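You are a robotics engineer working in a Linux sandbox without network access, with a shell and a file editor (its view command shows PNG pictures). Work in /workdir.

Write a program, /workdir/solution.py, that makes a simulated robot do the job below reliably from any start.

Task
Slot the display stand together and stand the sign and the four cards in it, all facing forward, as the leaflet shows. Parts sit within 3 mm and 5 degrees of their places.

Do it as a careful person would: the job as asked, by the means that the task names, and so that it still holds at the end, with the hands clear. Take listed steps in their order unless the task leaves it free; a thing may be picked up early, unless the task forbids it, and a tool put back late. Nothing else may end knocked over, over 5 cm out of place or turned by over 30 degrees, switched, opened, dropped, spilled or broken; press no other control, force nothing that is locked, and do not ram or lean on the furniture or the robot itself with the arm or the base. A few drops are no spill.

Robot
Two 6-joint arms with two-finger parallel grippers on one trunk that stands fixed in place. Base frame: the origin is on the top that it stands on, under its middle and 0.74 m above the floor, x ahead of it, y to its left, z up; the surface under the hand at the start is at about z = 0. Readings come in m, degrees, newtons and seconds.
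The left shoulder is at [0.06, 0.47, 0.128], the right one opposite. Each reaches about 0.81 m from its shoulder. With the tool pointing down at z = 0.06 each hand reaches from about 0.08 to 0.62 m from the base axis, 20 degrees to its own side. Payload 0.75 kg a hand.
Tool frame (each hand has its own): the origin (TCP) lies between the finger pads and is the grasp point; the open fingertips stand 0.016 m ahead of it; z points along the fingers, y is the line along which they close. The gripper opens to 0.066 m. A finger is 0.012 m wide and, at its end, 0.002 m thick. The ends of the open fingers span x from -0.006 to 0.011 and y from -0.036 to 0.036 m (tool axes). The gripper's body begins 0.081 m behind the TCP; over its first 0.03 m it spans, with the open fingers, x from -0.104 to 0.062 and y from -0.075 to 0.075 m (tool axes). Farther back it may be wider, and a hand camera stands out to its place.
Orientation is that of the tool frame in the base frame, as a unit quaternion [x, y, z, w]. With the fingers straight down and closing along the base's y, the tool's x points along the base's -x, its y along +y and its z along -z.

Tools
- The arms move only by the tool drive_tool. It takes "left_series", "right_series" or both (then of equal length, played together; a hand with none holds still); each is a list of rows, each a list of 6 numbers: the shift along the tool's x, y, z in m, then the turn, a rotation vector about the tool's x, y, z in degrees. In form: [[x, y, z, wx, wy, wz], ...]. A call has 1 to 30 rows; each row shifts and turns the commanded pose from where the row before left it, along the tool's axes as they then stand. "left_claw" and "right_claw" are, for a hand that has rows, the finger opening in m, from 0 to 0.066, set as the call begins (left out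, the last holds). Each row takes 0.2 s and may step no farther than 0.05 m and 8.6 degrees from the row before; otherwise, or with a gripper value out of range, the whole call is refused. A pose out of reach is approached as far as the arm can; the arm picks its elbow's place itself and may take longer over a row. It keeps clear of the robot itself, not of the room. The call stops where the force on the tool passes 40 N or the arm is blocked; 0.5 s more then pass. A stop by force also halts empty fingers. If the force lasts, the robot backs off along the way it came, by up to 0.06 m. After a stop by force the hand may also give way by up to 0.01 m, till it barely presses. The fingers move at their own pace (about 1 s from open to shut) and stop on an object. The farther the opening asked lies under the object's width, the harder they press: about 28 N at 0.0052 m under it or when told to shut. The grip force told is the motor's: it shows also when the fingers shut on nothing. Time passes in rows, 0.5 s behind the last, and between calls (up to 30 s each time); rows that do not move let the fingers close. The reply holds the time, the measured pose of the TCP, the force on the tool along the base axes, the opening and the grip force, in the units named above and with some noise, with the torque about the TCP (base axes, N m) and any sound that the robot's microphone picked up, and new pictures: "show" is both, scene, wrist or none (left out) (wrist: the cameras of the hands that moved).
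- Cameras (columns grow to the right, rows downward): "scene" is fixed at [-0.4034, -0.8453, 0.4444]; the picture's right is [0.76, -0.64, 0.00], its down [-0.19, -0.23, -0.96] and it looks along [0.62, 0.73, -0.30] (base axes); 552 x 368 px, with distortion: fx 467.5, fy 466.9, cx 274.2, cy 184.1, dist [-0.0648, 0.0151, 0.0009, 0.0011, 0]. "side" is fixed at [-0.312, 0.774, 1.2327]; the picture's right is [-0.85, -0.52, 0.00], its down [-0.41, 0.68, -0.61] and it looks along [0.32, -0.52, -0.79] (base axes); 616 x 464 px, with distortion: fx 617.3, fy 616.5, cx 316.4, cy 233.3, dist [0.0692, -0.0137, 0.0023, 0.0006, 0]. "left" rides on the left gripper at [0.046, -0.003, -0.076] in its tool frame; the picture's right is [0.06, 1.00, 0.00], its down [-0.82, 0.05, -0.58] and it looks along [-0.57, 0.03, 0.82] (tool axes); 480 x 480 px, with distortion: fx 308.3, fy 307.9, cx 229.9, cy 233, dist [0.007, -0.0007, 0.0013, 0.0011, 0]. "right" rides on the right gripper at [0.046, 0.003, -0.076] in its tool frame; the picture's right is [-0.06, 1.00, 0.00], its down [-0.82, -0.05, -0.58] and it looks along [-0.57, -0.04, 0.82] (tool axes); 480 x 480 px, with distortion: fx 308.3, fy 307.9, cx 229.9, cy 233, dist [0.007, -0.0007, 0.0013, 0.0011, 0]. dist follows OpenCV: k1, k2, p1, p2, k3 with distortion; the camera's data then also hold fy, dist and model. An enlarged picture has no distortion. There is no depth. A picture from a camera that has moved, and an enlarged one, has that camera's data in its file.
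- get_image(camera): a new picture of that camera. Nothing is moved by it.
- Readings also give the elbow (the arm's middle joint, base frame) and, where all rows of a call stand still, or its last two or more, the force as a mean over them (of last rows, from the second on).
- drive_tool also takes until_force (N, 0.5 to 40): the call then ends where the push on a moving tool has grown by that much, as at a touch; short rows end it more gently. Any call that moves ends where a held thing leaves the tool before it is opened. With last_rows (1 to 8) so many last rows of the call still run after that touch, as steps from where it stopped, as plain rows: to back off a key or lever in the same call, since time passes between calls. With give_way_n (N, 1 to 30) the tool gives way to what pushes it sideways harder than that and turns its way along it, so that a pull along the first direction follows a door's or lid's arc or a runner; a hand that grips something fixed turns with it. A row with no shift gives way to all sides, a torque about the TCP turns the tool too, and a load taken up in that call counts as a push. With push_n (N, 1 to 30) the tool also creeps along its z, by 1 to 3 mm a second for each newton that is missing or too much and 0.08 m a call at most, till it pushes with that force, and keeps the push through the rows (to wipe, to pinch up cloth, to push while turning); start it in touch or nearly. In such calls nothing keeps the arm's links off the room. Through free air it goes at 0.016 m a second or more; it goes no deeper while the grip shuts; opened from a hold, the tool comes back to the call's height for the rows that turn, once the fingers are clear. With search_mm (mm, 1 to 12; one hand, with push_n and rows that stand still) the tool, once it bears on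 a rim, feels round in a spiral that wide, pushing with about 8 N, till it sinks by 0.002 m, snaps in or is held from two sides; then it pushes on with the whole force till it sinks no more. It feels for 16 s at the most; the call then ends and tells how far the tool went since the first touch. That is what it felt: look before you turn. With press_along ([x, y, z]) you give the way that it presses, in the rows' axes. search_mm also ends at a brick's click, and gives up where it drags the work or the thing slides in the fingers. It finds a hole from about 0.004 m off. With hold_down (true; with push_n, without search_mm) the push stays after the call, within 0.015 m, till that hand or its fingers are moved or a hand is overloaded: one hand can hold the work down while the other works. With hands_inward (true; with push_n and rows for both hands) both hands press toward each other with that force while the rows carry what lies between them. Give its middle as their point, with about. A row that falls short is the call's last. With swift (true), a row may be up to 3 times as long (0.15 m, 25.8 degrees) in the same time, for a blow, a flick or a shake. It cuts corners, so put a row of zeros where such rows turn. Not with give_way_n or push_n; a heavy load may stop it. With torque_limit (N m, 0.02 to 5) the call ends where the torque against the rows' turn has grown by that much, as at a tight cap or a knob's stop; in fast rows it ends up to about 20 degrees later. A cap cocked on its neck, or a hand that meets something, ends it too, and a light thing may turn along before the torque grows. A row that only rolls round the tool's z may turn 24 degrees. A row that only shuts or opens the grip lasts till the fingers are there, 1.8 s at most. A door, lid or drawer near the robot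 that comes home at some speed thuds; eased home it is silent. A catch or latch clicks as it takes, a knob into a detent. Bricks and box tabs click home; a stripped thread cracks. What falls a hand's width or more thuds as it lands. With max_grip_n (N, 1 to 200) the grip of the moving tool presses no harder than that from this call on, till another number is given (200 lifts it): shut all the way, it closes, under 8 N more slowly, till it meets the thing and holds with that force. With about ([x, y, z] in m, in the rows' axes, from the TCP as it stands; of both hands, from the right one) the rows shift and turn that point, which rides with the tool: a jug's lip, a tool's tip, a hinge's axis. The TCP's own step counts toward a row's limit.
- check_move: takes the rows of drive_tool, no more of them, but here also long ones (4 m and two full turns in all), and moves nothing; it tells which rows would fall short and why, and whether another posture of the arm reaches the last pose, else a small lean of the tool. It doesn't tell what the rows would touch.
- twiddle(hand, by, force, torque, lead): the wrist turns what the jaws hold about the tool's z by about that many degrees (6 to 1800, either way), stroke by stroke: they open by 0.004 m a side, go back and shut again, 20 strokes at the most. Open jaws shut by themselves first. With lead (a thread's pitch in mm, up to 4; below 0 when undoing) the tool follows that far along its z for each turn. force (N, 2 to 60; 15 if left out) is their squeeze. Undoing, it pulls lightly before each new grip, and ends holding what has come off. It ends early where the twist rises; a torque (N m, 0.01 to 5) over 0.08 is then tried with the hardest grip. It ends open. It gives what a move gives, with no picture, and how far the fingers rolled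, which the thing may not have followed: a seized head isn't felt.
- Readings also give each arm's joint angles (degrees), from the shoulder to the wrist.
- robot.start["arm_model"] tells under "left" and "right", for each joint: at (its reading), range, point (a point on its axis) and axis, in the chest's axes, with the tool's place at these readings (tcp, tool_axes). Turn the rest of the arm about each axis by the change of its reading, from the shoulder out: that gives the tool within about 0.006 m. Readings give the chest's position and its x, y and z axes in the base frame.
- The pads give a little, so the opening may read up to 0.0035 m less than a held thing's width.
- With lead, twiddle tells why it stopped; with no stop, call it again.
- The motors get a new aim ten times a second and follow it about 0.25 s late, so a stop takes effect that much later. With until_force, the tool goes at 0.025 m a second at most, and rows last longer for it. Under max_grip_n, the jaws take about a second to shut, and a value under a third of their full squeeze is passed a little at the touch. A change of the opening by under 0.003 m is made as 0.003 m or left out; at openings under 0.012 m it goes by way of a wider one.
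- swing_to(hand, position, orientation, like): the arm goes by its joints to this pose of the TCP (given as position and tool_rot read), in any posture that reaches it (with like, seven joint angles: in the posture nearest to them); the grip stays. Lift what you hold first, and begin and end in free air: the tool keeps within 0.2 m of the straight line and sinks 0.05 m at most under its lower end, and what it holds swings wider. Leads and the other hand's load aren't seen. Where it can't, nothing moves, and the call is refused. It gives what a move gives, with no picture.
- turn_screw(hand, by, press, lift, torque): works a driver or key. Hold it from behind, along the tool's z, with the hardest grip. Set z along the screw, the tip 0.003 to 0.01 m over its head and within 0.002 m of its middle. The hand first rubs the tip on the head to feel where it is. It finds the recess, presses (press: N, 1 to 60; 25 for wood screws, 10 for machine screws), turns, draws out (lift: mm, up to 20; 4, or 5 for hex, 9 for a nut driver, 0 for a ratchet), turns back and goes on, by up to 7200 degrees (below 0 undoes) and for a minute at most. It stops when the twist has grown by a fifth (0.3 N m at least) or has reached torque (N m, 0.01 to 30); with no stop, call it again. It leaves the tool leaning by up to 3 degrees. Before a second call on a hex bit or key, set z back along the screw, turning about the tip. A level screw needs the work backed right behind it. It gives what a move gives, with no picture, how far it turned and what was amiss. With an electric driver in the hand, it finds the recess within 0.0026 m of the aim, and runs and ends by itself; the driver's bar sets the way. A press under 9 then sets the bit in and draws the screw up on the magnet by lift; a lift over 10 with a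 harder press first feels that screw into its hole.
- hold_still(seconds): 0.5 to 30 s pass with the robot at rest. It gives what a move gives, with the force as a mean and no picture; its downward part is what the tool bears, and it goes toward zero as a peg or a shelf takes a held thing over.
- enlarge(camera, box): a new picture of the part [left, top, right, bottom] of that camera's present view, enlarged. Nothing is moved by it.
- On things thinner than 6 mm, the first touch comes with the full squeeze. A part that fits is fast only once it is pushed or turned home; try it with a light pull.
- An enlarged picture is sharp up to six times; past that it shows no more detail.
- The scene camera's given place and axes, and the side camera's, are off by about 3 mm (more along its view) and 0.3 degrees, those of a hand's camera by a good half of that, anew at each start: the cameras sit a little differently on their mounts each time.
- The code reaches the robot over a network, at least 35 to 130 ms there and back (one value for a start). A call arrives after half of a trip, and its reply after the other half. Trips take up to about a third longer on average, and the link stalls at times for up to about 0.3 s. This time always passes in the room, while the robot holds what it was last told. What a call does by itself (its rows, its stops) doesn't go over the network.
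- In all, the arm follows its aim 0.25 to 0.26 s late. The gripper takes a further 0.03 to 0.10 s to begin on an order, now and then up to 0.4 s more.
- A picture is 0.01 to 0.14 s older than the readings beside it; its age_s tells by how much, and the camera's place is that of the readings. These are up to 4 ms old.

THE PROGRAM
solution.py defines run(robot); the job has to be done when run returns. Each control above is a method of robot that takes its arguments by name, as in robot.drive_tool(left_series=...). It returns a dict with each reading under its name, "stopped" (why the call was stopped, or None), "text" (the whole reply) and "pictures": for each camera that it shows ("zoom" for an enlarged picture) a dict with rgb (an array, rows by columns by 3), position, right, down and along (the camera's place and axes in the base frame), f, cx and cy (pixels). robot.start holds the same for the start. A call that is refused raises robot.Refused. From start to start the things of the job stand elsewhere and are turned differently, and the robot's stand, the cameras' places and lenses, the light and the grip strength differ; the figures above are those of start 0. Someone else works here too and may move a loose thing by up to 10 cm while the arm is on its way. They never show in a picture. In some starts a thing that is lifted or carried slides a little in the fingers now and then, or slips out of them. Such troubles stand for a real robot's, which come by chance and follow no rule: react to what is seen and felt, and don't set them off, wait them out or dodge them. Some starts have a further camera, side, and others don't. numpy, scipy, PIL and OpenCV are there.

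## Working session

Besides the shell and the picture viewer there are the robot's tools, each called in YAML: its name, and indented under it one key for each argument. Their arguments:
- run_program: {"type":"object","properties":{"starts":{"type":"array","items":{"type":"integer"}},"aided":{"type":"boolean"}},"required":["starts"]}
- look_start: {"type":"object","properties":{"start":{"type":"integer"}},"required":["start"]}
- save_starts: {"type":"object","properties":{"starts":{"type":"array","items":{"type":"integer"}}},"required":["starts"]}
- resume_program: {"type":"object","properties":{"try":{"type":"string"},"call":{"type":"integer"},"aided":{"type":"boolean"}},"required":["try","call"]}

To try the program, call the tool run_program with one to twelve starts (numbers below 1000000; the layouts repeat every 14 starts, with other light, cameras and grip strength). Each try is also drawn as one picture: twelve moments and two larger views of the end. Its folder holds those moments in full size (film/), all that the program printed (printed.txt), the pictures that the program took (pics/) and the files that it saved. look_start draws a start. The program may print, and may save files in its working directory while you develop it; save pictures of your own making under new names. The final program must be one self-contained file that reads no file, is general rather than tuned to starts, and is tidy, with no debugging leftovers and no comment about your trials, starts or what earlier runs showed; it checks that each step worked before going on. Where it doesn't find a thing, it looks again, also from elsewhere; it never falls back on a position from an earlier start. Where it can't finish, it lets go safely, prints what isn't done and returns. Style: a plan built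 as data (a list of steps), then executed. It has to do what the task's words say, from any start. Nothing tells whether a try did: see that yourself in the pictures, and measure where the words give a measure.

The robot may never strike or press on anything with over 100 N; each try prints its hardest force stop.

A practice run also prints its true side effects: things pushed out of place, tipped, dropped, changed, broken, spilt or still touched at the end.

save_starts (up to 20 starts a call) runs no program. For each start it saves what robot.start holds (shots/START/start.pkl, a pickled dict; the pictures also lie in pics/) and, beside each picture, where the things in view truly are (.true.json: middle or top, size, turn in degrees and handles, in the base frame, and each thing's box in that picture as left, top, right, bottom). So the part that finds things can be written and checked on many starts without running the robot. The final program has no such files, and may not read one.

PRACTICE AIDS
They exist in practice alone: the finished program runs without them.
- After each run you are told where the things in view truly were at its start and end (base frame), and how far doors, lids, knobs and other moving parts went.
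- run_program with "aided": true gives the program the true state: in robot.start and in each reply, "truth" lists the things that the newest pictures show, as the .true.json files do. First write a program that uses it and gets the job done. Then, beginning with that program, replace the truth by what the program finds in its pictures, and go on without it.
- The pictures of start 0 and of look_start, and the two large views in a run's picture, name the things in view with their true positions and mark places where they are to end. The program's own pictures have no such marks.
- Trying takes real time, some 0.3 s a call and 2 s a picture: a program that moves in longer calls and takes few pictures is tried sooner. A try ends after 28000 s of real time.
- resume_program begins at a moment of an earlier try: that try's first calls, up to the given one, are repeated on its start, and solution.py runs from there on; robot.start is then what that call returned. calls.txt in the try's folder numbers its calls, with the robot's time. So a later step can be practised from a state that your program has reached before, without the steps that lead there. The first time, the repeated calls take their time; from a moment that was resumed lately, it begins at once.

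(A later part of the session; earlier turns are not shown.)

```bash
cd /workdir; ls; wc -l src/*.py tools/*; cat src/e_job.py
```

```text
old
pics
runs
scratch
shots
solution.py
src
start0
tools
  204 src/a_geom.py
   66 src/b_parts.py
  283 src/c_vision.py
  214 src/d_arm.py
  408 src/e_job.py
    2 tools/brief.sh
    7 tools/build.py
   41 tools/calib.py
   90 tools/dev.py
   10 tools/dump.py
   43 tools/exlib.py
   12 tools/hooks.py
   15 tools/mont.py
   14 tools/plot.py
   19 tools/replay.py
   27 tools/viz.py
 1455 total


# ---------------------------------------------------------------- the job

@dataclass(eq=False)
class Kind:
    """A kind of part and how it is handled. Lengths are in m."""

    shape: Shape
    side: str               # the hand that takes it
    grasp: np.ndarray       # that hand's pose on the part
    foot: float             # its lowest point, over its origin
    top: float              # its highest point
    thickness: float        # between the fingers
    gap: float              # finger opening to take it with
    release: float          # finger opening to leave it with
    clear: float            # from this height over its seat on it touches nothing
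    entry: float            # at this height over its seat it enters the tight fit
    play: tuple             # how near to the seat it has to be then, along x and y
    leans: bool = False     # whether it is thin enough to lean in its slot


CHEEK = Kind(cheek_shape(), "left", pointing_down(0.022, 0, 0.062), foot=-0.0115, top=0.080, thickness=0.006,
             gap=0.032, release=0.032, clear=0.0115, entry=0.0115, play=(0.0008, 0.0005))
LEDGE = Kind(ledge_shape(), "left", pointing_down(0, 0, 0.020, -90), foot=0, top=0.022, thickness=0.025,
             gap=0.044, release=0.038, clear=0.013, entry=0.005, play=(0.0005, 0.00025))
SIGN = Kind(sign_shape(), "right", pointing_down(0, 0, 0.108, 90, -15), foot=0, top=0.122, thickness=0.002,
            gap=0.026, release=0.018, clear=0.012, entry=0.012, play=(0.0004, 0.0007), leans=True)
CARD = Kind(card_shape(), "right", pointing_down(0, 0, 0.098, 90, -15), foot=0, top=0.105, thickness=0.002,
            gap=0.026, release=0.016, clear=0.012, entry=0.012, play=(0.0004, 0.0007), leans=True)

COLOURS = {"pink": (238, 165, 205), "purple": (120, 85, 185), "yellow": (225, 195, 65), "green": (40, 130, 105)}

SURVEY = [
    ("left", "plinth", pointing_down(0.09, 0.03, 0.24)),
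    ("left", "plinth", pointing_down(0.17, 0.13, 0.24, -90)),
    ("left", "board", pointing_down(0.0, 0.24, 0.2)),
    ("left", "board", pointing_down(0.06, 0.30, 0.2, -90)),
    ("right", "plinth", pointing_down(0.17, -0.1, 0.24, 90)),
    ("right", "plinth", pointing_down(0.09, -0.03, 0.24)),
    ("right", "rack", pointing_down(-0.02, -0.25, 0.25)),
]

LOOKOUTS = {
    "plinth": [("left", pointing_down(0.17, 0.20, 0.26, -90)), ("right", pointing_down(0.17, -0.20, 0.26, 90))],
    "board": [("left", pointing_down(0.06, 0.36, 0.26, -90)), ("left", pointing_down(0.0, 0.24, 0.26)),
              ("left", pointing_down(0.2, 0.34, 0.26, -90))],
    "rack": [("right", pointing_down(-0.02, -0.25, 0.27)), ("right", pointing_down(0.04, -0.36, 0.27, 60))],
}

PARKED = {"left": pointing_down(0.25, 0.35, 0.26), "right": pointing_down(0.25, -0.35, 0.28)}

LOOSE, SNUG = 0.0065, 0.003

NUDGED = spread(4, 4, 0.1, 0.1, 0.1, 3)
MOVED = spread(50, 50, 0.1, 0.1, 0.1, 18)
SLID = spread(3, 0.1, 7, 0.1, 4, 0.1)


@dataclass(eq=False)
class Step:
    """Puts the named part on its seat, which is given in the host's axes."""

    name: str
    kind: Kind
    host: str
    seat: tuple


PLAN = [
    Step("right cheek", CHEEK, "plinth", (0, -0.060, 0.020)),
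    Step("left cheek", CHEEK, "plinth", (0, 0.060, 0.020)),
    Step("front ledge", LEDGE, "plinth", (-0.044, 0, 0.027)),
    Step("middle ledge", LEDGE, "plinth", (0, 0, 0.057)),
    Step("top ledge", LEDGE, "plinth", (0.044, 0, 0.087)),
    Step("sign", SIGN, "top ledge", (0, 0, 0.010)),
    Step("purple card", CARD, "middle ledge", (0, 0.041, 0.010)),
    Step("yellow card", CARD, "middle ledge", (0, -0.041, 0.010)),
    Step("green card", CARD, "front ledge", (0, 0.041, 0.010)),
    Step("pink card", CARD, "front ledge", (0, -0.041, 0.010)),
]


class World:
    """The things on the table, and what the hands' cameras tell of them."""

    def __init__(self, robot):
        self.belief = Belief()
        self.arms = {side: Arm(robot, side, self.belief) for side in ("left", "right")}
        self.parts, self.found = [], set()
        self.plinth = self.add_part("plinth", None, flat(0.17, 0), plinth_shape(), spread(25, 20, 0.1, 0.05, 0.05, 9))
        board = Frame(None, flat(0.2, 0.245, 0.02), block_shape(((-72, -48, -12), (72, 48, -0.5))), "board")
        rack = Frame(None, flat(0.15, -0.255, 0.008), block_shape(((-160, -98, 0), (15, 98, 12))), "rack")
        self.groups = {"plinth": self.plinth, "board": board, "rack": rack}
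        for holder in (board, rack):
            self.belief.reset(holder, spread(18, 18, 0.5, 0.1, 0.1, 6))
        for y in (-0.035, 0.035):
            self.add_part("cheek", board, flat(0, y), CHEEK.shape, spread(0.7, 0.7, 0.2, 0.7, 0.1, 0.3))
        for x in (-0.100, -0.156, -0.212):
            self.add_part("ledge", board, flat(x, 0, -0.012), LEDGE.shape, spread(2.5, 5, 0.2, 0.1, 0.1, 2))
        self.add_part("sign", rack, flat(0, 0), SIGN.shape, spread(1, 1, 0.5, 0.1, 1.5, 0.3))
        for x, y in product((-0.0715, -0.1415), (0.053, -0.053)):
            self.add_part("card", rack, flat(x, y), CARD.shape, spread(1.5, 1, 0.5, 0.1, 2, 0.4))
        hands = [frame for arm in self.arms.values() for frame in (arm.hand, *arm.fingers)]
        self.scene = [*self.parts, board, rack, *hands]

    def add_part(self, name, parent, local, shape, sigma):
        self.parts.append(self.belief.reset(Frame(parent, local, shape, name), sigma))
        return self.parts[-1]

    def headroom(self, arm, pose, margin):
        """How far the hand, with what it holds, has to be raised from a pose to pass over the things below."""
        things = [body for body in self.scene if not any(body.rides_on(each.hand) for each in self.arms.values())]
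        points = np.concatenate([apply(body.pose, body.shape.hull) for body in things])
        points = points[np.linalg.norm(points[:, :2] - pose[:2, 3], axis=1) < 0.2]
        lifts = [0.0]
        for body in (body for body in self.scene if body.rides_on(arm.hand)):
            there = pose @ inverse(arm.hand.pose) @ body.pose
            boxes = body.shape.boxes + np.array([[-margin], [margin]])
            enter, leave = crossings(boxes, apply(inverse(there), points), -there[2, :3])
            floor = there[2, 3] + np.min(boxes * there[2, :3], axis=1).sum(axis=1).min()
            lifts += [leave[enter < leave].max(initial=-1), -floor]
        return max(lifts)

    def travel(self, arm, goal, height=0.0, opening=None):
        """Takes a hand to a pose: at this height at least, and else as low as the things on the way allow."""
        start = arm.hand.pose
        poses = [between(start, goal, share) for share in np.linspace(0, 1, int(distance(start, goal) / 0.012) + 2)]
        places = np.array([pose[:3, 3] for pose in poses])
        lifts = np.array([self.headroom(arm, raised(pose, -0.008), 0.010) for pose in poses])
        gaps = np.linalg.norm(places[:, None, :2] - places[:, :2], axis=2)
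        levels = np.maximum(np.max(places[:, 2] + lifts - gaps, axis=1), height)
        levels = np.minimum(np.maximum.accumulate(levels), np.maximum.accumulate(levels[::-1])[::-1])
        arm.move(goal, opening=opening, via=[raised(pose, level - pose[2, 3]) for pose, level in zip(poses, levels)])

    def in_view(self, shots, part):
        return sum(len(visible_edges(shot, part, self.scene, 12)["index"]) for shot in shots)

    def best_fit(self, shots, wanted, doubts):
        """Fits the wanted parts and the steady ones around them; then again for each frame that may have moved."""
        steady = [part for part in self.found if part.shape not in (SIGN.shape, CARD.shape) or not part.rides_on(self.plinth)]
        bodies = [part for part in self.parts if part in wanted or part in steady and self.in_view(shots, part) > 8]
        best = Fit(self.belief, shots, bodies, self.scene).run(24)
        bar = best.score + 5
        for frame, *doubt in doubts:
            for fit in search(self.belief.blurred(frame, *doubt), shots, bodies, self.scene, frame):
                apart = all(np.linalg.norm((fit.poses[part] - other.pose)[:3, 3]) > 0.02 for part in wanted
                            for other in self.found if other.shape is part.shape and not other.rides_on(frame) and other is not part)
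                if fit.score > bar and apart:
                    best, bar = fit, fit.score
        return best

    def look(self, shots, wanted, *doubts):
        """Brings the belief up to date, if the pictures show the wanted parts."""
        fit = self.best_fit(shots, wanted, doubts)
        if not wanted or any(fit.support[part] < 0.42 or fit.seen[part] < 12 for part in wanted):
            return False
        self.belief.adopt(fit)
        self.found.update(wanted)
        return True

    def members(self, group, shots):
        """Those parts of a group that the pictures should show well."""
        return [part for part in self.parts if part.rides_on(group) and self.in_view(shots, part) > 20]

    def survey(self):
        """Finds all parts from several sides, which also tells how the arms' readings are off."""
        for side, name, view in SURVEY:
            arm, group = self.arms[side], self.groups[name]
            self.travel(arm, view, 0.2, FULL_OPENING)
            shots = [arm.shoot()]
            wanted = self.members(group, shots)
            if not self.look(shots, wanted, (group, NUDGED)) and not self.look(shots, wanted, (group, MOVED)):
                raise Trouble(f"the {name} was not found")
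        self.name_cards(shots[0])

    def name_cards(self, shot):
        cards = [part for part in self.parts if part.name == "card"]
        grid = np.array([(-1.5, y, z) for y in range(-30, 31, 6) for z in range(20, 100, 6)]) * MM
        tints = []
        for card in cards:
            points = apply(card.pose, grid)
            pixels = shot.project(points)
            shown = shot.inside(pixels) & ~hidden(shot.camera.pose[:3, 3], points, self.scene)
            tint = np.median(shot.colours(pixels[shown]), axis=0)
            tints.append(tint / tint.sum())
        names = min(permutations(COLOURS), key=lambda names: sum(
            np.linalg.norm(tint - np.divide(COLOURS[name], sum(COLOURS[name]))) for tint, name in zip(tints, names)))
        for card, name in zip(cards, names):
            card.name = name + " card"

    def find(self, part):
        """Looks from one place after another for a part that is not where it was."""
        nearest = min(self.groups.values(), key=lambda group: abs(group.pose[1, 3] - part.pose[1, 3]))
        for side, view in LOOKOUTS[nearest.name]:
            arm = self.arms[side]
            if any(other.rides_on(arm.hand) for other in self.parts):
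                continue
            self.travel(arm, view, 0.26, FULL_OPENING)
            movers = [frame for frame in (part, *self.groups.values()) if part.rides_on(frame)]
            if self.look([arm.shoot()], [part], *((frame, MOVED) for frame in dict.fromkeys(movers))):
                return
        raise Trouble(f"the {part.name} was not found")


class Job:
    """Carries out the steps of the plan."""

    def __init__(self, robot):
        self.world = World(robot)
        self.belief, self.arms = self.world.belief, self.world.arms
        self.chosen = {"plinth": self.world.plinth}
        self.done = []

    def seat(self, step, height=0.0):
        return self.chosen[step.host].pose @ rigid(step.seat) @ flat(0, 0, height)

    def offset(self, step):
        return twist(inverse(self.seat(step)) @ self.chosen[step.name].pose)

    def in_place(self, step):
        part, kind = self.chosen[step.name], step.kind
        offset = self.offset(step)
        return offset[2] < 0.002 and np.linalg.norm(offset[:2]) < 0.003 and abs(offset[3]) < 2 * DEG

    def upright(self, step):
        return abs(self.offset(step)[4]) < 1.6 * DEG

    # ------------------------------------------------------------ looking at the stand

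    def watch(self, side):
        """Puts a hand where its camera sees the front of the stand from the side."""
        x, y = self.world.plinth.pose[:2, 3]
        view = (pointing_down(max(x - 0.19, -0.03), y + 0.19, 0.2, -44, -20) if side == "left"
                else pointing_down(max(x - 0.11, 0.04), y - 0.21, 0.2, 60, -12))
        arm = self.arms[side]
        if np.linalg.norm((arm.hand.pose - view)[:3, 3]) > 0.025:
            self.world.travel(arm, view, 0.2, FULL_OPENING)
        return arm

    def sight(self, step):
        """Measures, with both hands' cameras, how the step's part lies to its seat."""
        world, part, arm = self.world, self.chosen[step.name], self.arms[step.kind.side]
        watcher = self.watch("left" if arm.side == "right" else "right")
        outline = part.shape.points[::10]
        shots = [watcher.shoot(np.r_[apply(part.pose, outline), apply(self.seat(step), outline)]), arm.shoot()]
        self.belief.blur(world.plinth, spread(0.4, 0.4, 0, 0, 0, 0.2))
        self.belief.blur(part, spread(0.3, 0.3, 0.3, 0.3, 0.3, 0.3))
        stand = [self.chosen[name] for name in ("plinth", *(done.name for done in self.done if not done.kind.leans))]
        wanted = [part, max(stand, key=lambda member: world.in_view(shots, member))]
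        doubts = [(part, SLID, arm.hand)] if part.rides_on(arm.hand) else []
        if not world.look(shots, wanted, *doubts) and not world.look(shots, wanted, (world.plinth, NUDGED)):
            raise Trouble(f"the {step.name} or the stand is not where it should be")

    # ------------------------------------------------------------ taking

    def take(self, step):
        world, part, kind = self.world, self.chosen[step.name], step.kind
        arm = self.arms[kind.side]
        above = kind.top + 0.036 - kind.grasp[2, 3]
        for _ in range(4):
            world.travel(arm, raised(part.pose @ kind.grasp, above), 0.14 if kind.side == "left" else 0.2, FULL_OPENING)
            self.belief.blur(part, spread(0.5, 0.5, 0.1, 0.1, 0.1, 0.3))
            if world.look([arm.shoot()], [part], (part, NUDGED)):
                arm.move(raised(part.pose @ kind.grasp, above - 0.012), 0.0025, opening=kind.gap)
                arm.move(part.pose @ kind.grasp, 0.0015, pace=0.01)
                arm.grip(0)
                if abs(arm.opening - kind.thickness) < 0.003:
                    break
                arm.grip(kind.gap)
            arm.move(raised(arm.hand.pose, above), pace=0.012)
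            world.find(part)
        else:
            raise Trouble(f"the {step.name} could not be gripped")
        part.attach(arm.hand)
        held = twist(kind.grasp @ part.local)
        closing = np.abs(kind.grasp[:3, 1])
        part.local = inverse(kind.grasp) @ rigid(held[:3] * (1 - closing), held[3:] * closing)
        self.belief.reset(part, spread(2, 0.6, 2, 0.6, 1.5, 0.7), arm.hand)
        arm.move(raised(arm.hand.pose, 0.025), pace=0.008)

    # ------------------------------------------------------------ fitting

    def lead(self, step, height):
        """The part's pose on its way in. A card leads with its inner corner, which cannot tip the ledge."""
        outward = np.sign(step.seat[1]) if step.kind.leans else 0
        return self.seat(step, height) @ rigid((0, -0.0006 * outward, 0), (2 * DEG * outward, 0, 0))

    def over(self, step, height, ahead=0.0, aside=0.0):
        """The hand's pose that holds the part so far over, in front of and beside its seat."""
        return self.lead(step, height) @ flat(-ahead, aside) @ inverse(self.chosen[step.name].local)

    def carry(self, step):
        kind, arm = step.kind, self.arms[step.kind.side]
        self.watch("left" if arm.side == "right" else "right")
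        self.world.travel(arm, self.over(step, kind.clear + 0.023, 0.012, 0.006 if arm.side == "left" else -0.006))
        self.sight(step)

    def enter(self, step):
        """Leads the part's foot into its fit and tells whether it went in."""
        kind, arm = step.kind, self.arms[step.kind.side]
        foot = Frame(self.chosen[step.name], flat(0, 0, kind.foot))
        mouth = kind.foot + kind.entry
        arm.move(self.over(step, kind.clear + 0.011, 0.001), 0.002)
        arm.move(self.over(step, kind.entry + 0.006), pace=0.004)
        self.sight(step)
        for press in (0.003, 0.004, 0.005, 0.006, 0.007, 0.008):
            arm.line_up(foot, self.lead(step, mouth), kind.play)
            arm.lower(foot, self.lead(step, mouth - press))
            if self.offset(step)[2] < kind.entry - 0.003:
                arm.follow(arm.path([self.over(step, -0.002)], 0.003), learn=False)
                break
        self.sight(step)
        return self.offset(step)[2] < 0.55 * kind.entry

    def settle(self, step):
        """The part is no longer held: it lies about on its seat."""
        part = self.chosen[step.name]
        part.parent, part.local = self.chosen[step.host], rigid(step.seat)
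        self.belief.reset(part, spread(0.5, 0.8, 1.5, 0.7, 2.5 if step.kind.leans else 1, 0.4))

    def steady(self, step):
        """With the fingers just round a plate's top, brings the plate upright."""
        arm, height = self.arms[step.kind.side], step.kind.grasp[2, 3]
        arm.grip(SNUG)
        top = Frame(arm.hand, inverse(step.kind.grasp) @ flat(0, 0, height))
        for _ in range(4):
            self.settle(step)
            self.sight(step)
            lean = self.offset(step)[4]
            if abs(lean) < 0.35 * DEG:
                break
            arm.line_up(top, top.pose @ flat(-lean * (height - 0.012), 0), (0.0003, 0.003))

    def leave(self, step):
        kind, arm = step.kind, self.arms[step.kind.side]
        if kind.leans:
            arm.grip(LOOSE)
            self.steady(step)
        arm.grip(kind.release)
        self.settle(step)
        arm.move(raised(arm.hand.pose, kind.top + 0.04 - kind.grasp[2, 3]), pace=0.012)
        self.sight(step)

    def lose(self, step):
        """Looks for a part that has slipped out of the fingers."""
        part, arm = self.chosen[step.name], self.arms[step.kind.side]
        part.attach(None)
        raise Trouble("slipped")

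    def do(self, step):
        spare = [part for part in self.world.parts if part not in self.chosen.values() and step.name.endswith(part.name)]
        part = self.chosen[step.name] = spare[0]
        for _ in range(3):
            try:
                self.take(step)
                self.carry(step)
                if not any(self.enter(step) for _ in range(6)):
                    raise Trouble(f"the {step.name} does not go in")
                self.leave(step)
            except Slipped:
                self.lose(step)
                continue
            if self.in_place(step):
                self.done.append(step)
                return
        raise Trouble(f"the {step.name} does not stay in its place")

    # ------------------------------------------------------------ finishing

    def inspect(self):
        """Looks at the whole stand from both sides."""
        points = np.concatenate([apply(part.pose, part.shape.points[::10]) for part in self.chosen.values()])
        shots = [self.watch(side).shoot(points) for side in self.arms]
        self.belief.blur(self.world.plinth, spread(1, 1, 0, 0, 0, 0.5))
        for step in self.done:
            if step.kind.leans:
                part = self.chosen[step.name]
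                self.belief.blur(part, spread(0.3, 0.3, 0.1, 0.1, 3, 0.2))
                self.world.look(shots, [part])

    def straighten(self, step):
        kind, arm = step.kind, self.arms[step.kind.side]
        above = kind.top + 0.036 - kind.grasp[2, 3]
        self.world.travel(arm, self.seat(step, above) @ kind.grasp, 0.2, kind.gap)
        self.sight(step)
        arm.move(self.seat(step, above - 0.012) @ kind.grasp, 0.0015)
        arm.move(self.seat(step, 0.003) @ kind.grasp, pace=0.008)
        self.leave(step)

    def finish(self):
        for _ in range(5):
            self.inspect()
            leaning = [step for step in self.done if step.kind.leans and not self.upright(step)]
            if not leaning:
                break
            for step in leaning:
                self.straighten(step)
        for side, arm in self.arms.items():
            self.world.travel(arm, PARKED[side], 0.26)


def run(robot):
    job = Job(robot)
    job.world.survey()
    for step in PLAN:
        job.do(step)
    job.finish()
```

```bash
cd /workdir; cat src/a_geom.py src/b_parts.py
```

```text
import copy
from dataclasses import dataclass
from itertools import permutations, product

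import cv2
import numpy as np
from scipy.spatial.transform import Rotation

MM = 0.001
DEG = np.pi / 180


# ---------------------------------------------------------------- poses

def rigid(shift=(0, 0, 0), turn=(0, 0, 0)):
    """Pose from a shift (m) and a rotation vector (rad)."""
    pose = np.eye(4)
    pose[:3, :3] = cv2.Rodrigues(np.array(turn, float))[0]
    pose[:3, 3] = shift
    return pose


def inverse(pose):
    back = np.eye(4)
    back[:3, :3] = pose[:3, :3].T
    back[:3, 3] = -pose[:3, :3].T @ pose[:3, 3]
    return back


def twist(pose):
    """Shift and rotation vector of a pose, as six numbers."""
    return np.r_[pose[:3, 3], Rotation.from_matrix(pose[:3, :3]).as_rotvec()]


def moved(pose, step):
    """The pose after a step (shift and turn) along its own axes."""
    return pose @ rigid(step[:3], step[3:])


def apply(pose, points):
    return np.asarray(points, float) @ pose[:3, :3].T + pose[:3, 3]


def transfer(pose):
    """The matrix that turns a step along the pose's axes into one along the axes that it is given in."""
    turn = pose[:3, :3]
    return np.block([[turn, np.cross(pose[:3, 3], turn.T).T], [np.zeros((3, 3)), turn]])


def between(start, goal, share):
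    return moved(start, twist(inverse(start) @ goal) * share)


def distance(start, goal):
    """The length of the way between two poses; a turn of 1 degree counts as 4 mm."""
    step = twist(inverse(start) @ goal)
    return max(np.linalg.norm(step[:3]), np.linalg.norm(step[3:]) * 0.004 / DEG)


def crossings(boxes, starts, rays):
    """After how many of its lengths each ray enters and leaves each box."""
    cuts = (boxes[:, :, None, :] - starts) / np.where(np.abs(rays) < 1e-9, 1e-9, rays)
    return cuts.min(axis=1).max(axis=2), cuts.max(axis=1).min(axis=2)


def raised(pose, height):
    return rigid((0, 0, height)) @ pose


def flat(x, y, z=0.0, yaw=0.0):
    return rigid((x, y, z), (0, 0, yaw))


def spread(x, y, z, rx, ry, rz):
    """Standard deviations of a pose, given in mm and degrees."""
    return np.array([x * MM, y * MM, z * MM, rx * DEG, ry * DEG, rz * DEG])


class Frame:
    """A pose that rides on another one, and perhaps has a shape."""

    gain = np.eye(6)

    def __init__(self, parent, local, shape=None, name=""):
        self.parent, self.local, self.shape, self.name = parent, local, shape, name

    @property
    def pose(self):
        return self.local if self.parent is None else self.parent.pose @ self.local

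    def rides_on(self, other):
        return self is other or (self.parent is not None and self.parent.rides_on(other))

    def attach(self, parent):
        pose = self.pose
        self.parent = parent
        self.local = pose if parent is None else inverse(parent.pose) @ pose

    def state(self):
        return self.local

    def shift(self, origin, step):
        """Takes the state that lies a step (six numbers) from an earlier one."""
        self.local = moved(origin, step)


class Belief:
    """How well the frames are known: one covariance over the steps of all of them."""

    def __init__(self):
        self.frames, self.cover = [], np.zeros((0, 0))

    def span(self, frames):
        return np.concatenate([6 * self.frames.index(frame) + np.arange(6) for frame in frames])

    def reset(self, frame, sigma, pivot=None):
        """Forgets what was known of the frame; it now has this spread."""
        if frame not in self.frames:
            self.frames.append(frame)
            self.cover = np.pad(self.cover, (0, 6))
        span = self.span([frame])
        self.cover[span] = self.cover[:, span] = 0
        self.blur(frame, sigma, pivot)
        return frame

    def blur(self, frame, sigma, pivot=None):
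        """Adds a spread along the axes of the pivot, or else along the frame's own."""
        link = np.eye(6) if pivot is None else transfer(inverse(frame.pose) @ pivot.pose)
        span = self.span([frame])
        self.cover[np.ix_(span, span)] += link * sigma ** 2 @ link.T

    def blurred(self, frame, sigma, pivot=None):
        other = copy.copy(self)
        other.cover = self.cover.copy()
        other.blur(frame, sigma, pivot)
        return other

    def root(self, frames):
        span = self.span(frames)
        return np.linalg.cholesky(self.cover[np.ix_(span, span)])

    def adopt(self, fit):
        """Takes over what a fit found, for its own frames and for those linked with them."""
        self.cover = fit.belief.cover
        gain = np.linalg.solve(fit.root, self.cover[self.span(fit.frames)]).T
        for frame, step in zip(self.frames, (gain @ fit.state).reshape(-1, 6)):
            frame.shift(frame.state(), step)
        self.cover -= gain @ (np.eye(len(fit.state)) - fit.cover) @ gain.T
        self.cover = (self.cover + self.cover.T) / 2


# ---------------------------------------------------------------- shapes

class Shape:
    """Points along a body's edges, and boxes inside it that hide what lies behind. Built in mm."""

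    def __init__(self):
        self.rows, self.boxes = [], []

    def edge(self, a, b, face, other, hollow=False):
        a, b = np.array(a, float), np.array(b, float)
        length = np.linalg.norm(b - a)
        count = int(np.ceil(length / 1.0)) | 1
        number = self.rows[-1][-1] + 1 if self.rows else 0
        for t in (np.arange(count) + 0.5) / count:
            self.rows.append([*(a + t * (b - a)) * MM, *(b - a) / length, *face, *other,
                              min(t, 1 - t) * length * MM, length / count * MM, hollow, number])

    def prism(self, outline, half, axis):
        """An anticlockwise outline (across, up), drawn out along the x (0) or y (1) axis."""
        def lift(point, depth):
            return (depth, point[0], point[1]) if axis == 0 else (point[0], depth, point[1])
        outline = np.array(outline, float)
        runs = np.roll(outline, -1, axis=0) - outline
        normals = runs[:, ::-1] * [1, -1] / np.linalg.norm(runs, axis=1)[:, None]
        for i, corner in enumerate(outline):
            for side in (-1, 1):
                self.edge(lift(corner, side * half), lift(corner + runs[i], side * half),
                          lift(normals[i], 0), lift((0, 0), side))
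            self.edge(lift(corner, -half), lift(corner, half), lift(normals[i], 0),
                      lift(normals[i - 1], 0), normals[i - 1] @ runs[i] > 0)

    def slot(self, x, y, half_x, half_y, top, bevel, depth):
        """A bevelled slot in a top face; the half sizes are those of its mouth."""
        corners = np.array([(-1, -1), (1, -1), (1, 1), (-1, 1), (-1, -1)], float)
        for a, b in zip(corners, corners[1:]):
            inward = -(a + b) / 2
            slope = np.r_[inward * depth, bevel] / np.hypot(depth, bevel)
            for inset, z, other in ((0, top, (0, 0, 1)), (bevel, top - depth, slope)):
                size = np.array([half_x, half_y]) - inset
                self.edge((*(a * size + (x, y)), z), (*(b * size + (x, y)), z), slope, other)

    def box(self, low, high):
        self.boxes.append((np.array(low) * MM, np.array(high) * MM))

    def done(self):
        rows = np.array(self.rows, float).reshape(-1, 16)
        self.points, self.runs, self.face, self.other = (rows[:, i:i + 3] for i in (0, 3, 6, 9))
        self.room, self.pitch, self.hollow, self.number = rows[:, 12], rows[:, 13], rows[:, 14] > 0, rows[:, 15].astype(int)
        self.boxes = np.array(self.boxes, float).reshape(-1, 2, 3)
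        tops = [np.stack(np.meshgrid(*(np.linspace(a, b, int((b - a) / 0.005) + 2) for a, b in zip(low[:2], high)), high[2]), -1)
                for low, high in self.boxes]
        self.hull = np.concatenate([self.points[::4], *(top.reshape(-1, 3) for top in tops)])
        return self


def plinth_shape(slot_y=60, slot_l=46.65, slot_w=4.45, bevel=1.2, depth=1.8, slot_x=0):
    shape = Shape()
    shape.prism([(-100, 0), (100, 0), (100, 20), (-100, 20)], 70, 0)
    for y in (-slot_y, slot_y):
        shape.slot(slot_x, y, slot_l, slot_w, 20, bevel, depth)
    shape.box((-69.5, -99.5, 0), (69.5, 99.5, 17.5))
    return shape.done()


def ledge_shape(w=12.55, h=21.9, slot_y=41, slot_l=38.85, slot_w=2.45, bevel=1.2, depth=1.8, notch_y=60, notch_w=3.4, notch_h=4.8):
    shape = Shape()
    notches = [(y + dy, z) for y in (-notch_y, notch_y) for dy, z in ((-notch_w, 0), (-notch_w, notch_h), (notch_w, notch_h), (notch_w, 0))]
    shape.prism([(-90, 0), *notches, (90, 0), (90, h), (-90, h)], w, 0)
    for y in (-slot_y, slot_y):
        shape.slot(0, y, slot_w, slot_l, h, bevel, depth)
    shape.box((-12, -89.5, 4.5), (12, 89.5, 19.5))
    return shape.done()


def cheek_shape(pitch=44, seat=13, z1=12, rise=30, top=80, c=1.5, half=3, tab=45, tabd=11.5, tabc=1.5, end=66):
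    shape = Shape()
    horn = top - z1 - 2 * rise
    def cap(a, b, z):
        return [(a, z - c), (a - c, z), (b + c, z), (b, z - c)]
    outline = [(-end, 0), (-tab, 0), (-tab, tabc - tabd), (tabc - tab, -tabd), (tab - tabc, -tabd), (tab, tabc - tabd), (tab, 0), (end, 0)]
    outline += cap(end, pitch + seat, top)
    for k in (2, 1, 0):
        x, z = (k - 1) * pitch, z1 + k * rise
        outline += [(x + seat, z), (x - seat, z)] + cap(x - seat, max(x - pitch + seat, -end), z + horn)
        shape.box((x - seat, -2.8, 0.2), (end - 0.3, 2.8, z - 0.3))
        shape.box((max(x - pitch + seat, -end) + 0.3, -2.8, 0.2), (x - seat - 0.3, 2.8, z + horn - c))
    shape.prism(outline, half, 1)
    shape.box((0.3 - tab, -2.8, tabc - tabd), (tab - 0.3, 2.8, 1))
    return shape.done()


def card_shape(half=36.85, height=104.8, thick=0.95):
    shape = Shape()
    shape.prism([(-half, 0), (half, 0), (half, height), (-half, height)], thick, 0)
    shape.box((-0.7, 0.3 - half, 0.3), (0.7, half - 0.3, height - 0.3))
    return shape.done()


def sign_shape(half=84.85, height=121.5, thick=0.85, tab=12.5, inner=4, outer=78):
    shape = Shape()
    tabs = [point for a, b in ((-outer, -inner), (inner, outer)) for point in ((a, tab), (a, 0), (b, 0), (b, tab))]
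    shape.prism([(-half, tab), *tabs, (half, tab), (half, height), (-half, height)], thick, 0)
    shape.box((-0.7, 0.3 - half, tab), (0.7, half - 0.3, height - 0.3))
    shape.box((-0.7, 0.3 - outer, 0.3), (0.7, outer - 0.3, tab))
    return shape.done()


def block_shape(*boxes):
    """A thing that only hides others."""
    shape = Shape()
    for low, high in boxes:
        shape.box(low, high)
    return shape.done()


def finger_shape():
    """A tapering finger, with a margin; its pad lies in the plane y = 0."""
    return block_shape(*(((-7 - 0.28 * back, -1, 18 - back), (8 + 0.28 * back, 4 + 0.33 * back, 28 - back))
                         for back in range(10, 101, 10)))
```

```bash
cd /workdir; cat src/c_vision.py
```

```text
# ---------------------------------------------------------------- fitting shapes to pictures

EDGE_CONTRAST = 0.025


class Shot:
    """One picture without distortion, and the frame of the camera that took it."""

    def __init__(self, picture, camera):
        self.camera, self.f = camera, picture["f"]
        self.centre = np.array([picture["cx"], picture["cy"]])
        self.size = np.array(picture["rgb"].shape[1::-1])
        self.smooth = cv2.GaussianBlur(picture["rgb"].astype(np.float32), (0, 0), 0.8)

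    def pixels(self, points):
        """Where points, given in the camera's frame, lie in the picture."""
        return points[..., :2] / np.maximum(points[..., 2:], 1e-3) * self.f + self.centre

    def project(self, points):
        return self.pixels(apply(inverse(self.camera.pose), points))

    def inside(self, pixels, border=0):
        return np.all((pixels >= border) & (pixels <= self.size - 1 - border), axis=-1)

    def colours(self, pixels):
        grid = np.float32(pixels).reshape(len(pixels), -1, 2)
        found = cv2.remap(self.smooth, grid, None, cv2.INTER_LINEAR, borderMode=cv2.BORDER_REPLICATE)
        return found.reshape(*pixels.shape[:-1], 3)


def hidden(eye, points, bodies):
    """Which of the points one of the bodies hides from the eye."""
    covered = np.zeros(len(points), bool)
    for body in bodies:
        back = inverse(body.pose)
        start = apply(back, eye)
        enter, leave = crossings(body.shape.boxes, start, apply(back, points) - start)
        covered |= np.any((enter < leave) & (enter < 1) & (leave > 0), axis=0)
    return covered


def visible_edges(shot, body, scene, spacing, anywhere=False):
    """Evenly spaced points on those edges of the body that the picture should show."""
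    shape = body.shape
    to_camera = inverse(shot.camera.pose) @ body.pose
    points = apply(to_camera, shape.points)
    runs = shape.runs @ to_camera[:3, :3].T
    pixels = shot.pixels(points)
    depth = np.maximum(points[:, 2:], 1e-3)
    flow = (runs[:, :2] - points[:, :2] * runs[:, 2:] / depth) * shot.f / depth
    scale = np.linalg.norm(flow, axis=1) + 1e-9
    sight = inverse(to_camera)[:3, 3] - shape.points
    sight /= np.linalg.norm(sight, axis=1)[:, None]
    facing = np.stack([np.sum(sight * shape.face, 1), np.sum(sight * shape.other, 1)])
    shown = np.where(shape.hollow, facing.min(axis=0), facing.max(axis=0)) > 0.005
    shown &= (points[:, 2] > 0.02) & shot.inside(pixels, -60 if anywhere else 4) & (shape.room * scale > 2.0)
    index = np.flatnonzero(shown)
    if len(index):
        bins = np.cumsum(shape.pitch[index] * scale[index]) // spacing * 1000 + shape.number[index]
        first = np.flatnonzero(np.r_[True, np.diff(bins) != 0])
        index = index[(first + np.r_[first[1:], len(index)] - 1) // 2]
        index = index[~hidden(shot.camera.pose[:3, 3], apply(body.pose, shape.points[index]), scene)]
    along = flow[index] / scale[index, None]
    return dict(index=index, points=points[index], pixels=pixels[index], along=along,
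                normal=along[:, ::-1] * [1, -1],
                half=np.minimum(shape.room[index] * scale[index] - 1, spacing / 2))


def edge_candidates(shot, edges, reach, keep=4):
    """Offsets (pixels) and strengths (0 to 1) of the clearest edges across each model point."""
    radius = int(np.ceil(reach.max())) + 3
    across = np.arange(-radius, radius + 1.0)
    line = edges["pixels"][:, None] + across[None, :, None] * edges["normal"][:, None]
    side = np.linspace(-1, 1, 7)[None, :, None] * (edges["half"][:, None] * edges["along"])[:, None]
    profile = shot.colours(line[:, :, None] + side[:, None]).mean(axis=2)
    slope = (profile[:, 3:-1] - profile[:, 1:-3]) * 0.3 + (profile[:, 4:] - profile[:, :-4]) * 0.1
    contrast = np.linalg.norm(slope, axis=2) / (profile[:, 2:-2].mean(axis=2) + 60)
    before, here, after = contrast[:, :-2], contrast[:, 1:-1], contrast[:, 2:]
    offsets = across[3:-3] + 0.5 * (before - after) / np.minimum(before - 2 * here + after, -1e-9)
    peak = (here > before) & (here >= after) & (np.abs(offsets) <= reach[:, None]) & shot.inside(line[:, 3:-3], 2)
    here = np.where(peak, here, 0)
    nearby = cv2.dilate(np.float32(here), np.ones((1, 9), np.uint8))
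    strength = here ** 2 / (here ** 2 + EDGE_CONTRAST ** 2) * np.minimum(1, 3 * here / (nearby + 1e-9))
    best = np.argsort(-strength, axis=1)[:, :keep]
    strength = np.take_along_axis(strength, best, 1)
    return np.where(strength > 0, np.take_along_axis(offsets, best, 1), 1e4), strength


class Fit:
    """Moves cameras and bodies, as far as the belief allows, till the bodies' edges lie on those in the pictures.

    The unknowns are scaled so that the belief about them is a standard normal one.
    """

    def __init__(self, belief, shots, bodies, scene):
        self.belief, self.shots, self.bodies, self.scene = belief, shots, bodies, scene
        movers = [*bodies, *(shot.camera for shot in shots)]
        self.frames = [frame for frame in belief.frames if any(mover.rides_on(frame) for mover in movers)]
        self.root = belief.root(self.frames)
        self.origin = [frame.state() for frame in self.frames]
        self.state, self.cover = np.zeros(len(self.root)), np.eye(len(self.root))
        self.support, self.seen, self.score = dict.fromkeys(bodies, 0.0), dict.fromkeys(bodies, 0), -np.inf

    def place(self, state):
        for frame, origin, step in zip(self.frames, self.origin, (self.root @ state).reshape(-1, 6)):
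            frame.shift(origin, step)

    def slopes(self, camera, body, points, pull):
        """How far points of the body (in the camera's axes) move along `pull` for a unit step of each unknown."""
        columns = np.zeros((len(points), len(self.frames), 6))
        for i, frame in enumerate(self.frames):
            sign = body.rides_on(frame) - camera.rides_on(frame)
            if sign:
                back = inverse(frame.pose) @ camera.pose
                local_pull = sign * pull @ back[:3, :3].T
                columns[:, i] = np.c_[local_pull, np.cross(apply(back, points), local_pull)] @ frame.gain
        return columns.reshape(len(points), -1) @ self.root

    def leverage(self, camera, frame):
        """The step of a frame, as the camera sees it, for a unit step of each unknown."""
        view = inverse(camera.pose) @ frame.pose
        axes = np.eye(3)
        points = apply(view, np.r_[0 * axes, axes[[1, 2, 0]]])
        rows = self.slopes(camera, frame, points, np.r_[axes, axes[[2, 0, 1]]] @ view[:3, :3].T)
        return np.r_[rows[:3], rows[3:] - rows[[2, 0, 1]]]

    def start_from(self, camera, frame, view):
        """Begins at the likeliest state in which the camera sees the frame about so."""
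        for _ in range(3):
            self.place(self.state)
            lever = self.leverage(camera, frame)
            gain = lever.T @ np.linalg.inv(lever @ lever.T + np.diag(spread(0.3, 0.3, 0.3, 0.1, 0.1, 0.1) ** 2))
            self.state = gain @ (twist(inverse(frame.pose) @ camera.pose @ view) + lever @ self.state)
        gain = lever.T @ np.linalg.inv(lever @ lever.T + np.diag(spread(2.5, 2.5, 4, 1.5, 1.5, 1.5) ** 2))
        self.cover = self.cover - gain @ lever
        return self

    def measure(self, cover, spacing):
        found = []
        for shot in self.shots:
            for number, body in enumerate(self.bodies):
                edges = visible_edges(shot, body, self.scene, spacing)
                if len(edges["index"]) == 0:
                    continue
                points, normal = edges["points"], edges["normal"]
                pull = np.c_[normal, -np.sum(normal * points[:, :2], 1) / points[:, 2]] * shot.f / points[:, 2:]
                slopes = self.slopes(shot.camera, body, points, pull)
                noise = np.hypot(0.6, 0.12 * MM * shot.f / points[:, 2])
                doubt = np.sqrt(np.sum(slopes @ cover * slopes, 1))
                offsets, strength = edge_candidates(shot, edges, np.clip(2.5 * doubt + 3 * noise, 4, 60))
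                line = body.shape.number[edges["index"]]
                share = np.bincount(line)[line] ** -0.4
                found.append((slopes, offsets, strength, noise, share, np.full(len(line), number)))
        return [np.concatenate(column) for column in zip(*found)]

    def round(self, cover, starts, spacing):
        """Looks for edges as far off as `cover` allows, and takes the best of several descents."""
        self.place(self.state)
        found = self.measure(cover, spacing)
        if not found:
            return
        slopes, offsets, strength, noise, share, owner = found
        unit = np.eye(len(self.state))
        steps = np.random.default_rng(0).standard_normal((starts, len(unit))) @ np.linalg.cholesky(cover).T
        steps[0] = 0
        doubt = np.sqrt(np.sum(slopes @ cover * slopes, 1))
        for slack in (0.5, 0.4, 0.3, 0.22, 0.16, 0.11, 0.07, 0.04, 0.02, 0, 0, 0):
            width = np.hypot(noise, slack * doubt)
            miss = offsets - (steps @ slopes.T)[:, :, None]
            liking = strength * np.exp(-0.25 * (miss / width[:, None]) ** 2)
            total = liking.sum(axis=2) + 1e-12
            miss = np.sum(liking * miss, axis=2) / total
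            weight = total / (total + 0.3) * share / width ** 2
            normal = np.array([(slopes.T * row) @ slopes + unit for row in weight])
            gradient = (weight * miss) @ slopes - (self.state + steps)
            steps = steps + np.linalg.solve(normal, gradient[:, :, None])[:, :, 0]
        match = liking.max(axis=2)
        scores = 2 * match @ share - 0.5 * np.sum((self.state + steps) ** 2, axis=1)
        best = int(np.argmax(scores))
        self.state, self.cover, self.score = self.state + steps[best], np.linalg.inv(normal[best]), scores[best]
        for number, body in enumerate(self.bodies):
            mine = owner == number
            self.seen[body] = int(mine.sum())
            self.support[body] = float(match[best, mine].mean()) if mine.any() else 0.0

    def run(self, starts):
        """Fits in three ever finer rounds. The frames are left as they were."""
        first = self.cover
        self.round(first, starts, 16)
        self.round(9 * self.cover + 0.05 * first, max(1, starts // 3), 14)
        self.round(4 * self.cover + 0.001 * first, 1, 12)
        self.place(self.state)
        self.poses = {body: body.pose for body in self.bodies}
        self.place(0 * self.state)
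        return self


def edge_maps(shot, tolerance):
    """For eight directions, how near each pixel is to an edge that runs that way."""
    image = cv2.GaussianBlur(shot.smooth, (0, 0), 0.8)
    dx, dy = (cv2.Sobel(image, -1, *order, scale=1 / 8) for order in ((1, 0), (0, 1)))
    xx, yy, xy = np.sum(dx * dx, 2), np.sum(dy * dy, 2), np.sum(dx * dy, 2)
    contrast = (xx + yy) / (image.mean(axis=2) + 60) ** 2
    strength = contrast / (contrast + (1.3 * EDGE_CONTRAST) ** 2)
    angle = 0.5 * np.arctan2(2 * xy, xx - yy)
    disc = cv2.getStructuringElement(cv2.MORPH_ELLIPSE, (int(tolerance) | 1,) * 2)
    maps = []
    for k in range(8):
        layer = cv2.blur(np.float32(strength * np.cos(angle - k * np.pi / 8) ** 16), (3, 3))
        maps.append(cv2.GaussianBlur(cv2.dilate(layer, disc), (0, 0), tolerance / 3))
    maps = np.array(maps)
    return maps - 0.7 * maps.mean(axis=0)


def guesses(shot, bodies, frame, root, scene, count=20000, keep=8):
    """The likeliest poses of the frame before the camera, from a random search that `root` spreads."""
    points, bins, weights = [], [], []
    for body in bodies:
        edges = visible_edges(shot, body, scene, 14, anywhere=True)
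        line = body.shape.number[edges["index"]]
        points.append(apply(inverse(frame.pose) @ body.pose, body.shape.points[edges["index"]]))
        bins.append(np.arctan2(edges["normal"][:, 1], edges["normal"][:, 0]))
        weights.append(np.bincount(line)[line] ** -0.3 if len(line) else np.zeros(0))
    points, bins, weights = np.concatenate(points), np.concatenate(bins), np.concatenate(weights)
    if len(points) < 10:
        return []
    random = np.random.default_rng(1)
    chosen = random.permutation(len(points))[:160]
    points, bins, weights = points[chosen], bins[chosen], weights[chosen]
    to_camera = inverse(shot.camera.pose) @ frame.pose

    def view(states):
        steps = states @ root.T
        turns = np.float32(to_camera[:3, :3] @ Rotation.from_rotvec(steps[:, 3:]).as_matrix())
        shifts = np.float32(apply(to_camera, steps[:, :3]))
        return shot.pixels(np.float32(points) @ turns.transpose(0, 2, 1) + shifts[:, None])

    def rate(states, maps):
        scores = []
        for part in np.array_split(states, len(states) // 4000 + 1):
            pixels = view(part)
            roll = part @ root[3:].T @ to_camera[2, :3]
            layer = np.rint((bins + roll[:, None]) * 8 / np.pi).astype(int) % 8
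            u, v = np.moveaxis(np.clip(pixels + 0.5, 0, shot.size - 1).astype(int), 2, 0)
            found = np.where(shot.inside(pixels), maps[layer, v, u], 0.1)
            scores.append(found @ weights / weights.sum() - 0.002 * np.sum(part ** 2, 1))
        return np.concatenate(scores)

    def distinct(states, scores, number, gap):
        order = np.argsort(-scores)[:40 * number]
        pixels, kept = view(states[order]), []
        for i in range(len(order)):
            if not kept or np.linalg.norm(pixels[kept] - pixels[i], axis=2).mean(axis=1).min() > gap:
                kept.append(i)
                if len(kept) == number:
                    break
        return states[order[kept]]

    coarse, fine = edge_maps(shot, 13), edge_maps(shot, 5)
    states = random.standard_normal((count, 6)) * 1.2
    states[0] = 0
    states = distinct(states, rate(states, coarse), 5 * keep, 8)
    motion = (view(0.01 * np.eye(6)) - view(np.zeros((1, 6)))).reshape(6, -1) / 0.01
    effect, directions = np.linalg.eigh(motion @ motion.T / len(points))
    for maps, step in ((coarse, 6), (coarse, 4), (fine, 3), (fine, 2), (fine, 1.5)):
        stride = directions * np.minimum(step / np.sqrt(np.abs(effect) + 1e-9), 0.5)
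        trials = states[:, None] + random.standard_normal((len(states), 50, 6)) @ stride.T
        trials[:, 0] = states
        scores = rate(trials.reshape(-1, 6), maps).reshape(len(states), -1)
        states, scores = trials[np.arange(len(states)), scores.argmax(axis=1)], scores.max(axis=1)
    return [moved(to_camera, root @ state) for state in distinct(states, scores, keep, 5)]


def search(belief, shots, bodies, scene, frame):
    """Fits that begin at several guesses at where the frame lies in the first picture."""
    camera = shots[0].camera
    fit = Fit(belief, shots, bodies, scene)
    lever = fit.leverage(camera, frame)
    root = np.linalg.cholesky(lever @ lever.T + 1e-12 * np.eye(6))
    views = guesses(shots[0], [body for body in bodies if body.rides_on(frame)], frame, root, scene)
    return [Fit(belief, shots, bodies, scene).start_from(camera, frame, view).run(8) for view in views]
```

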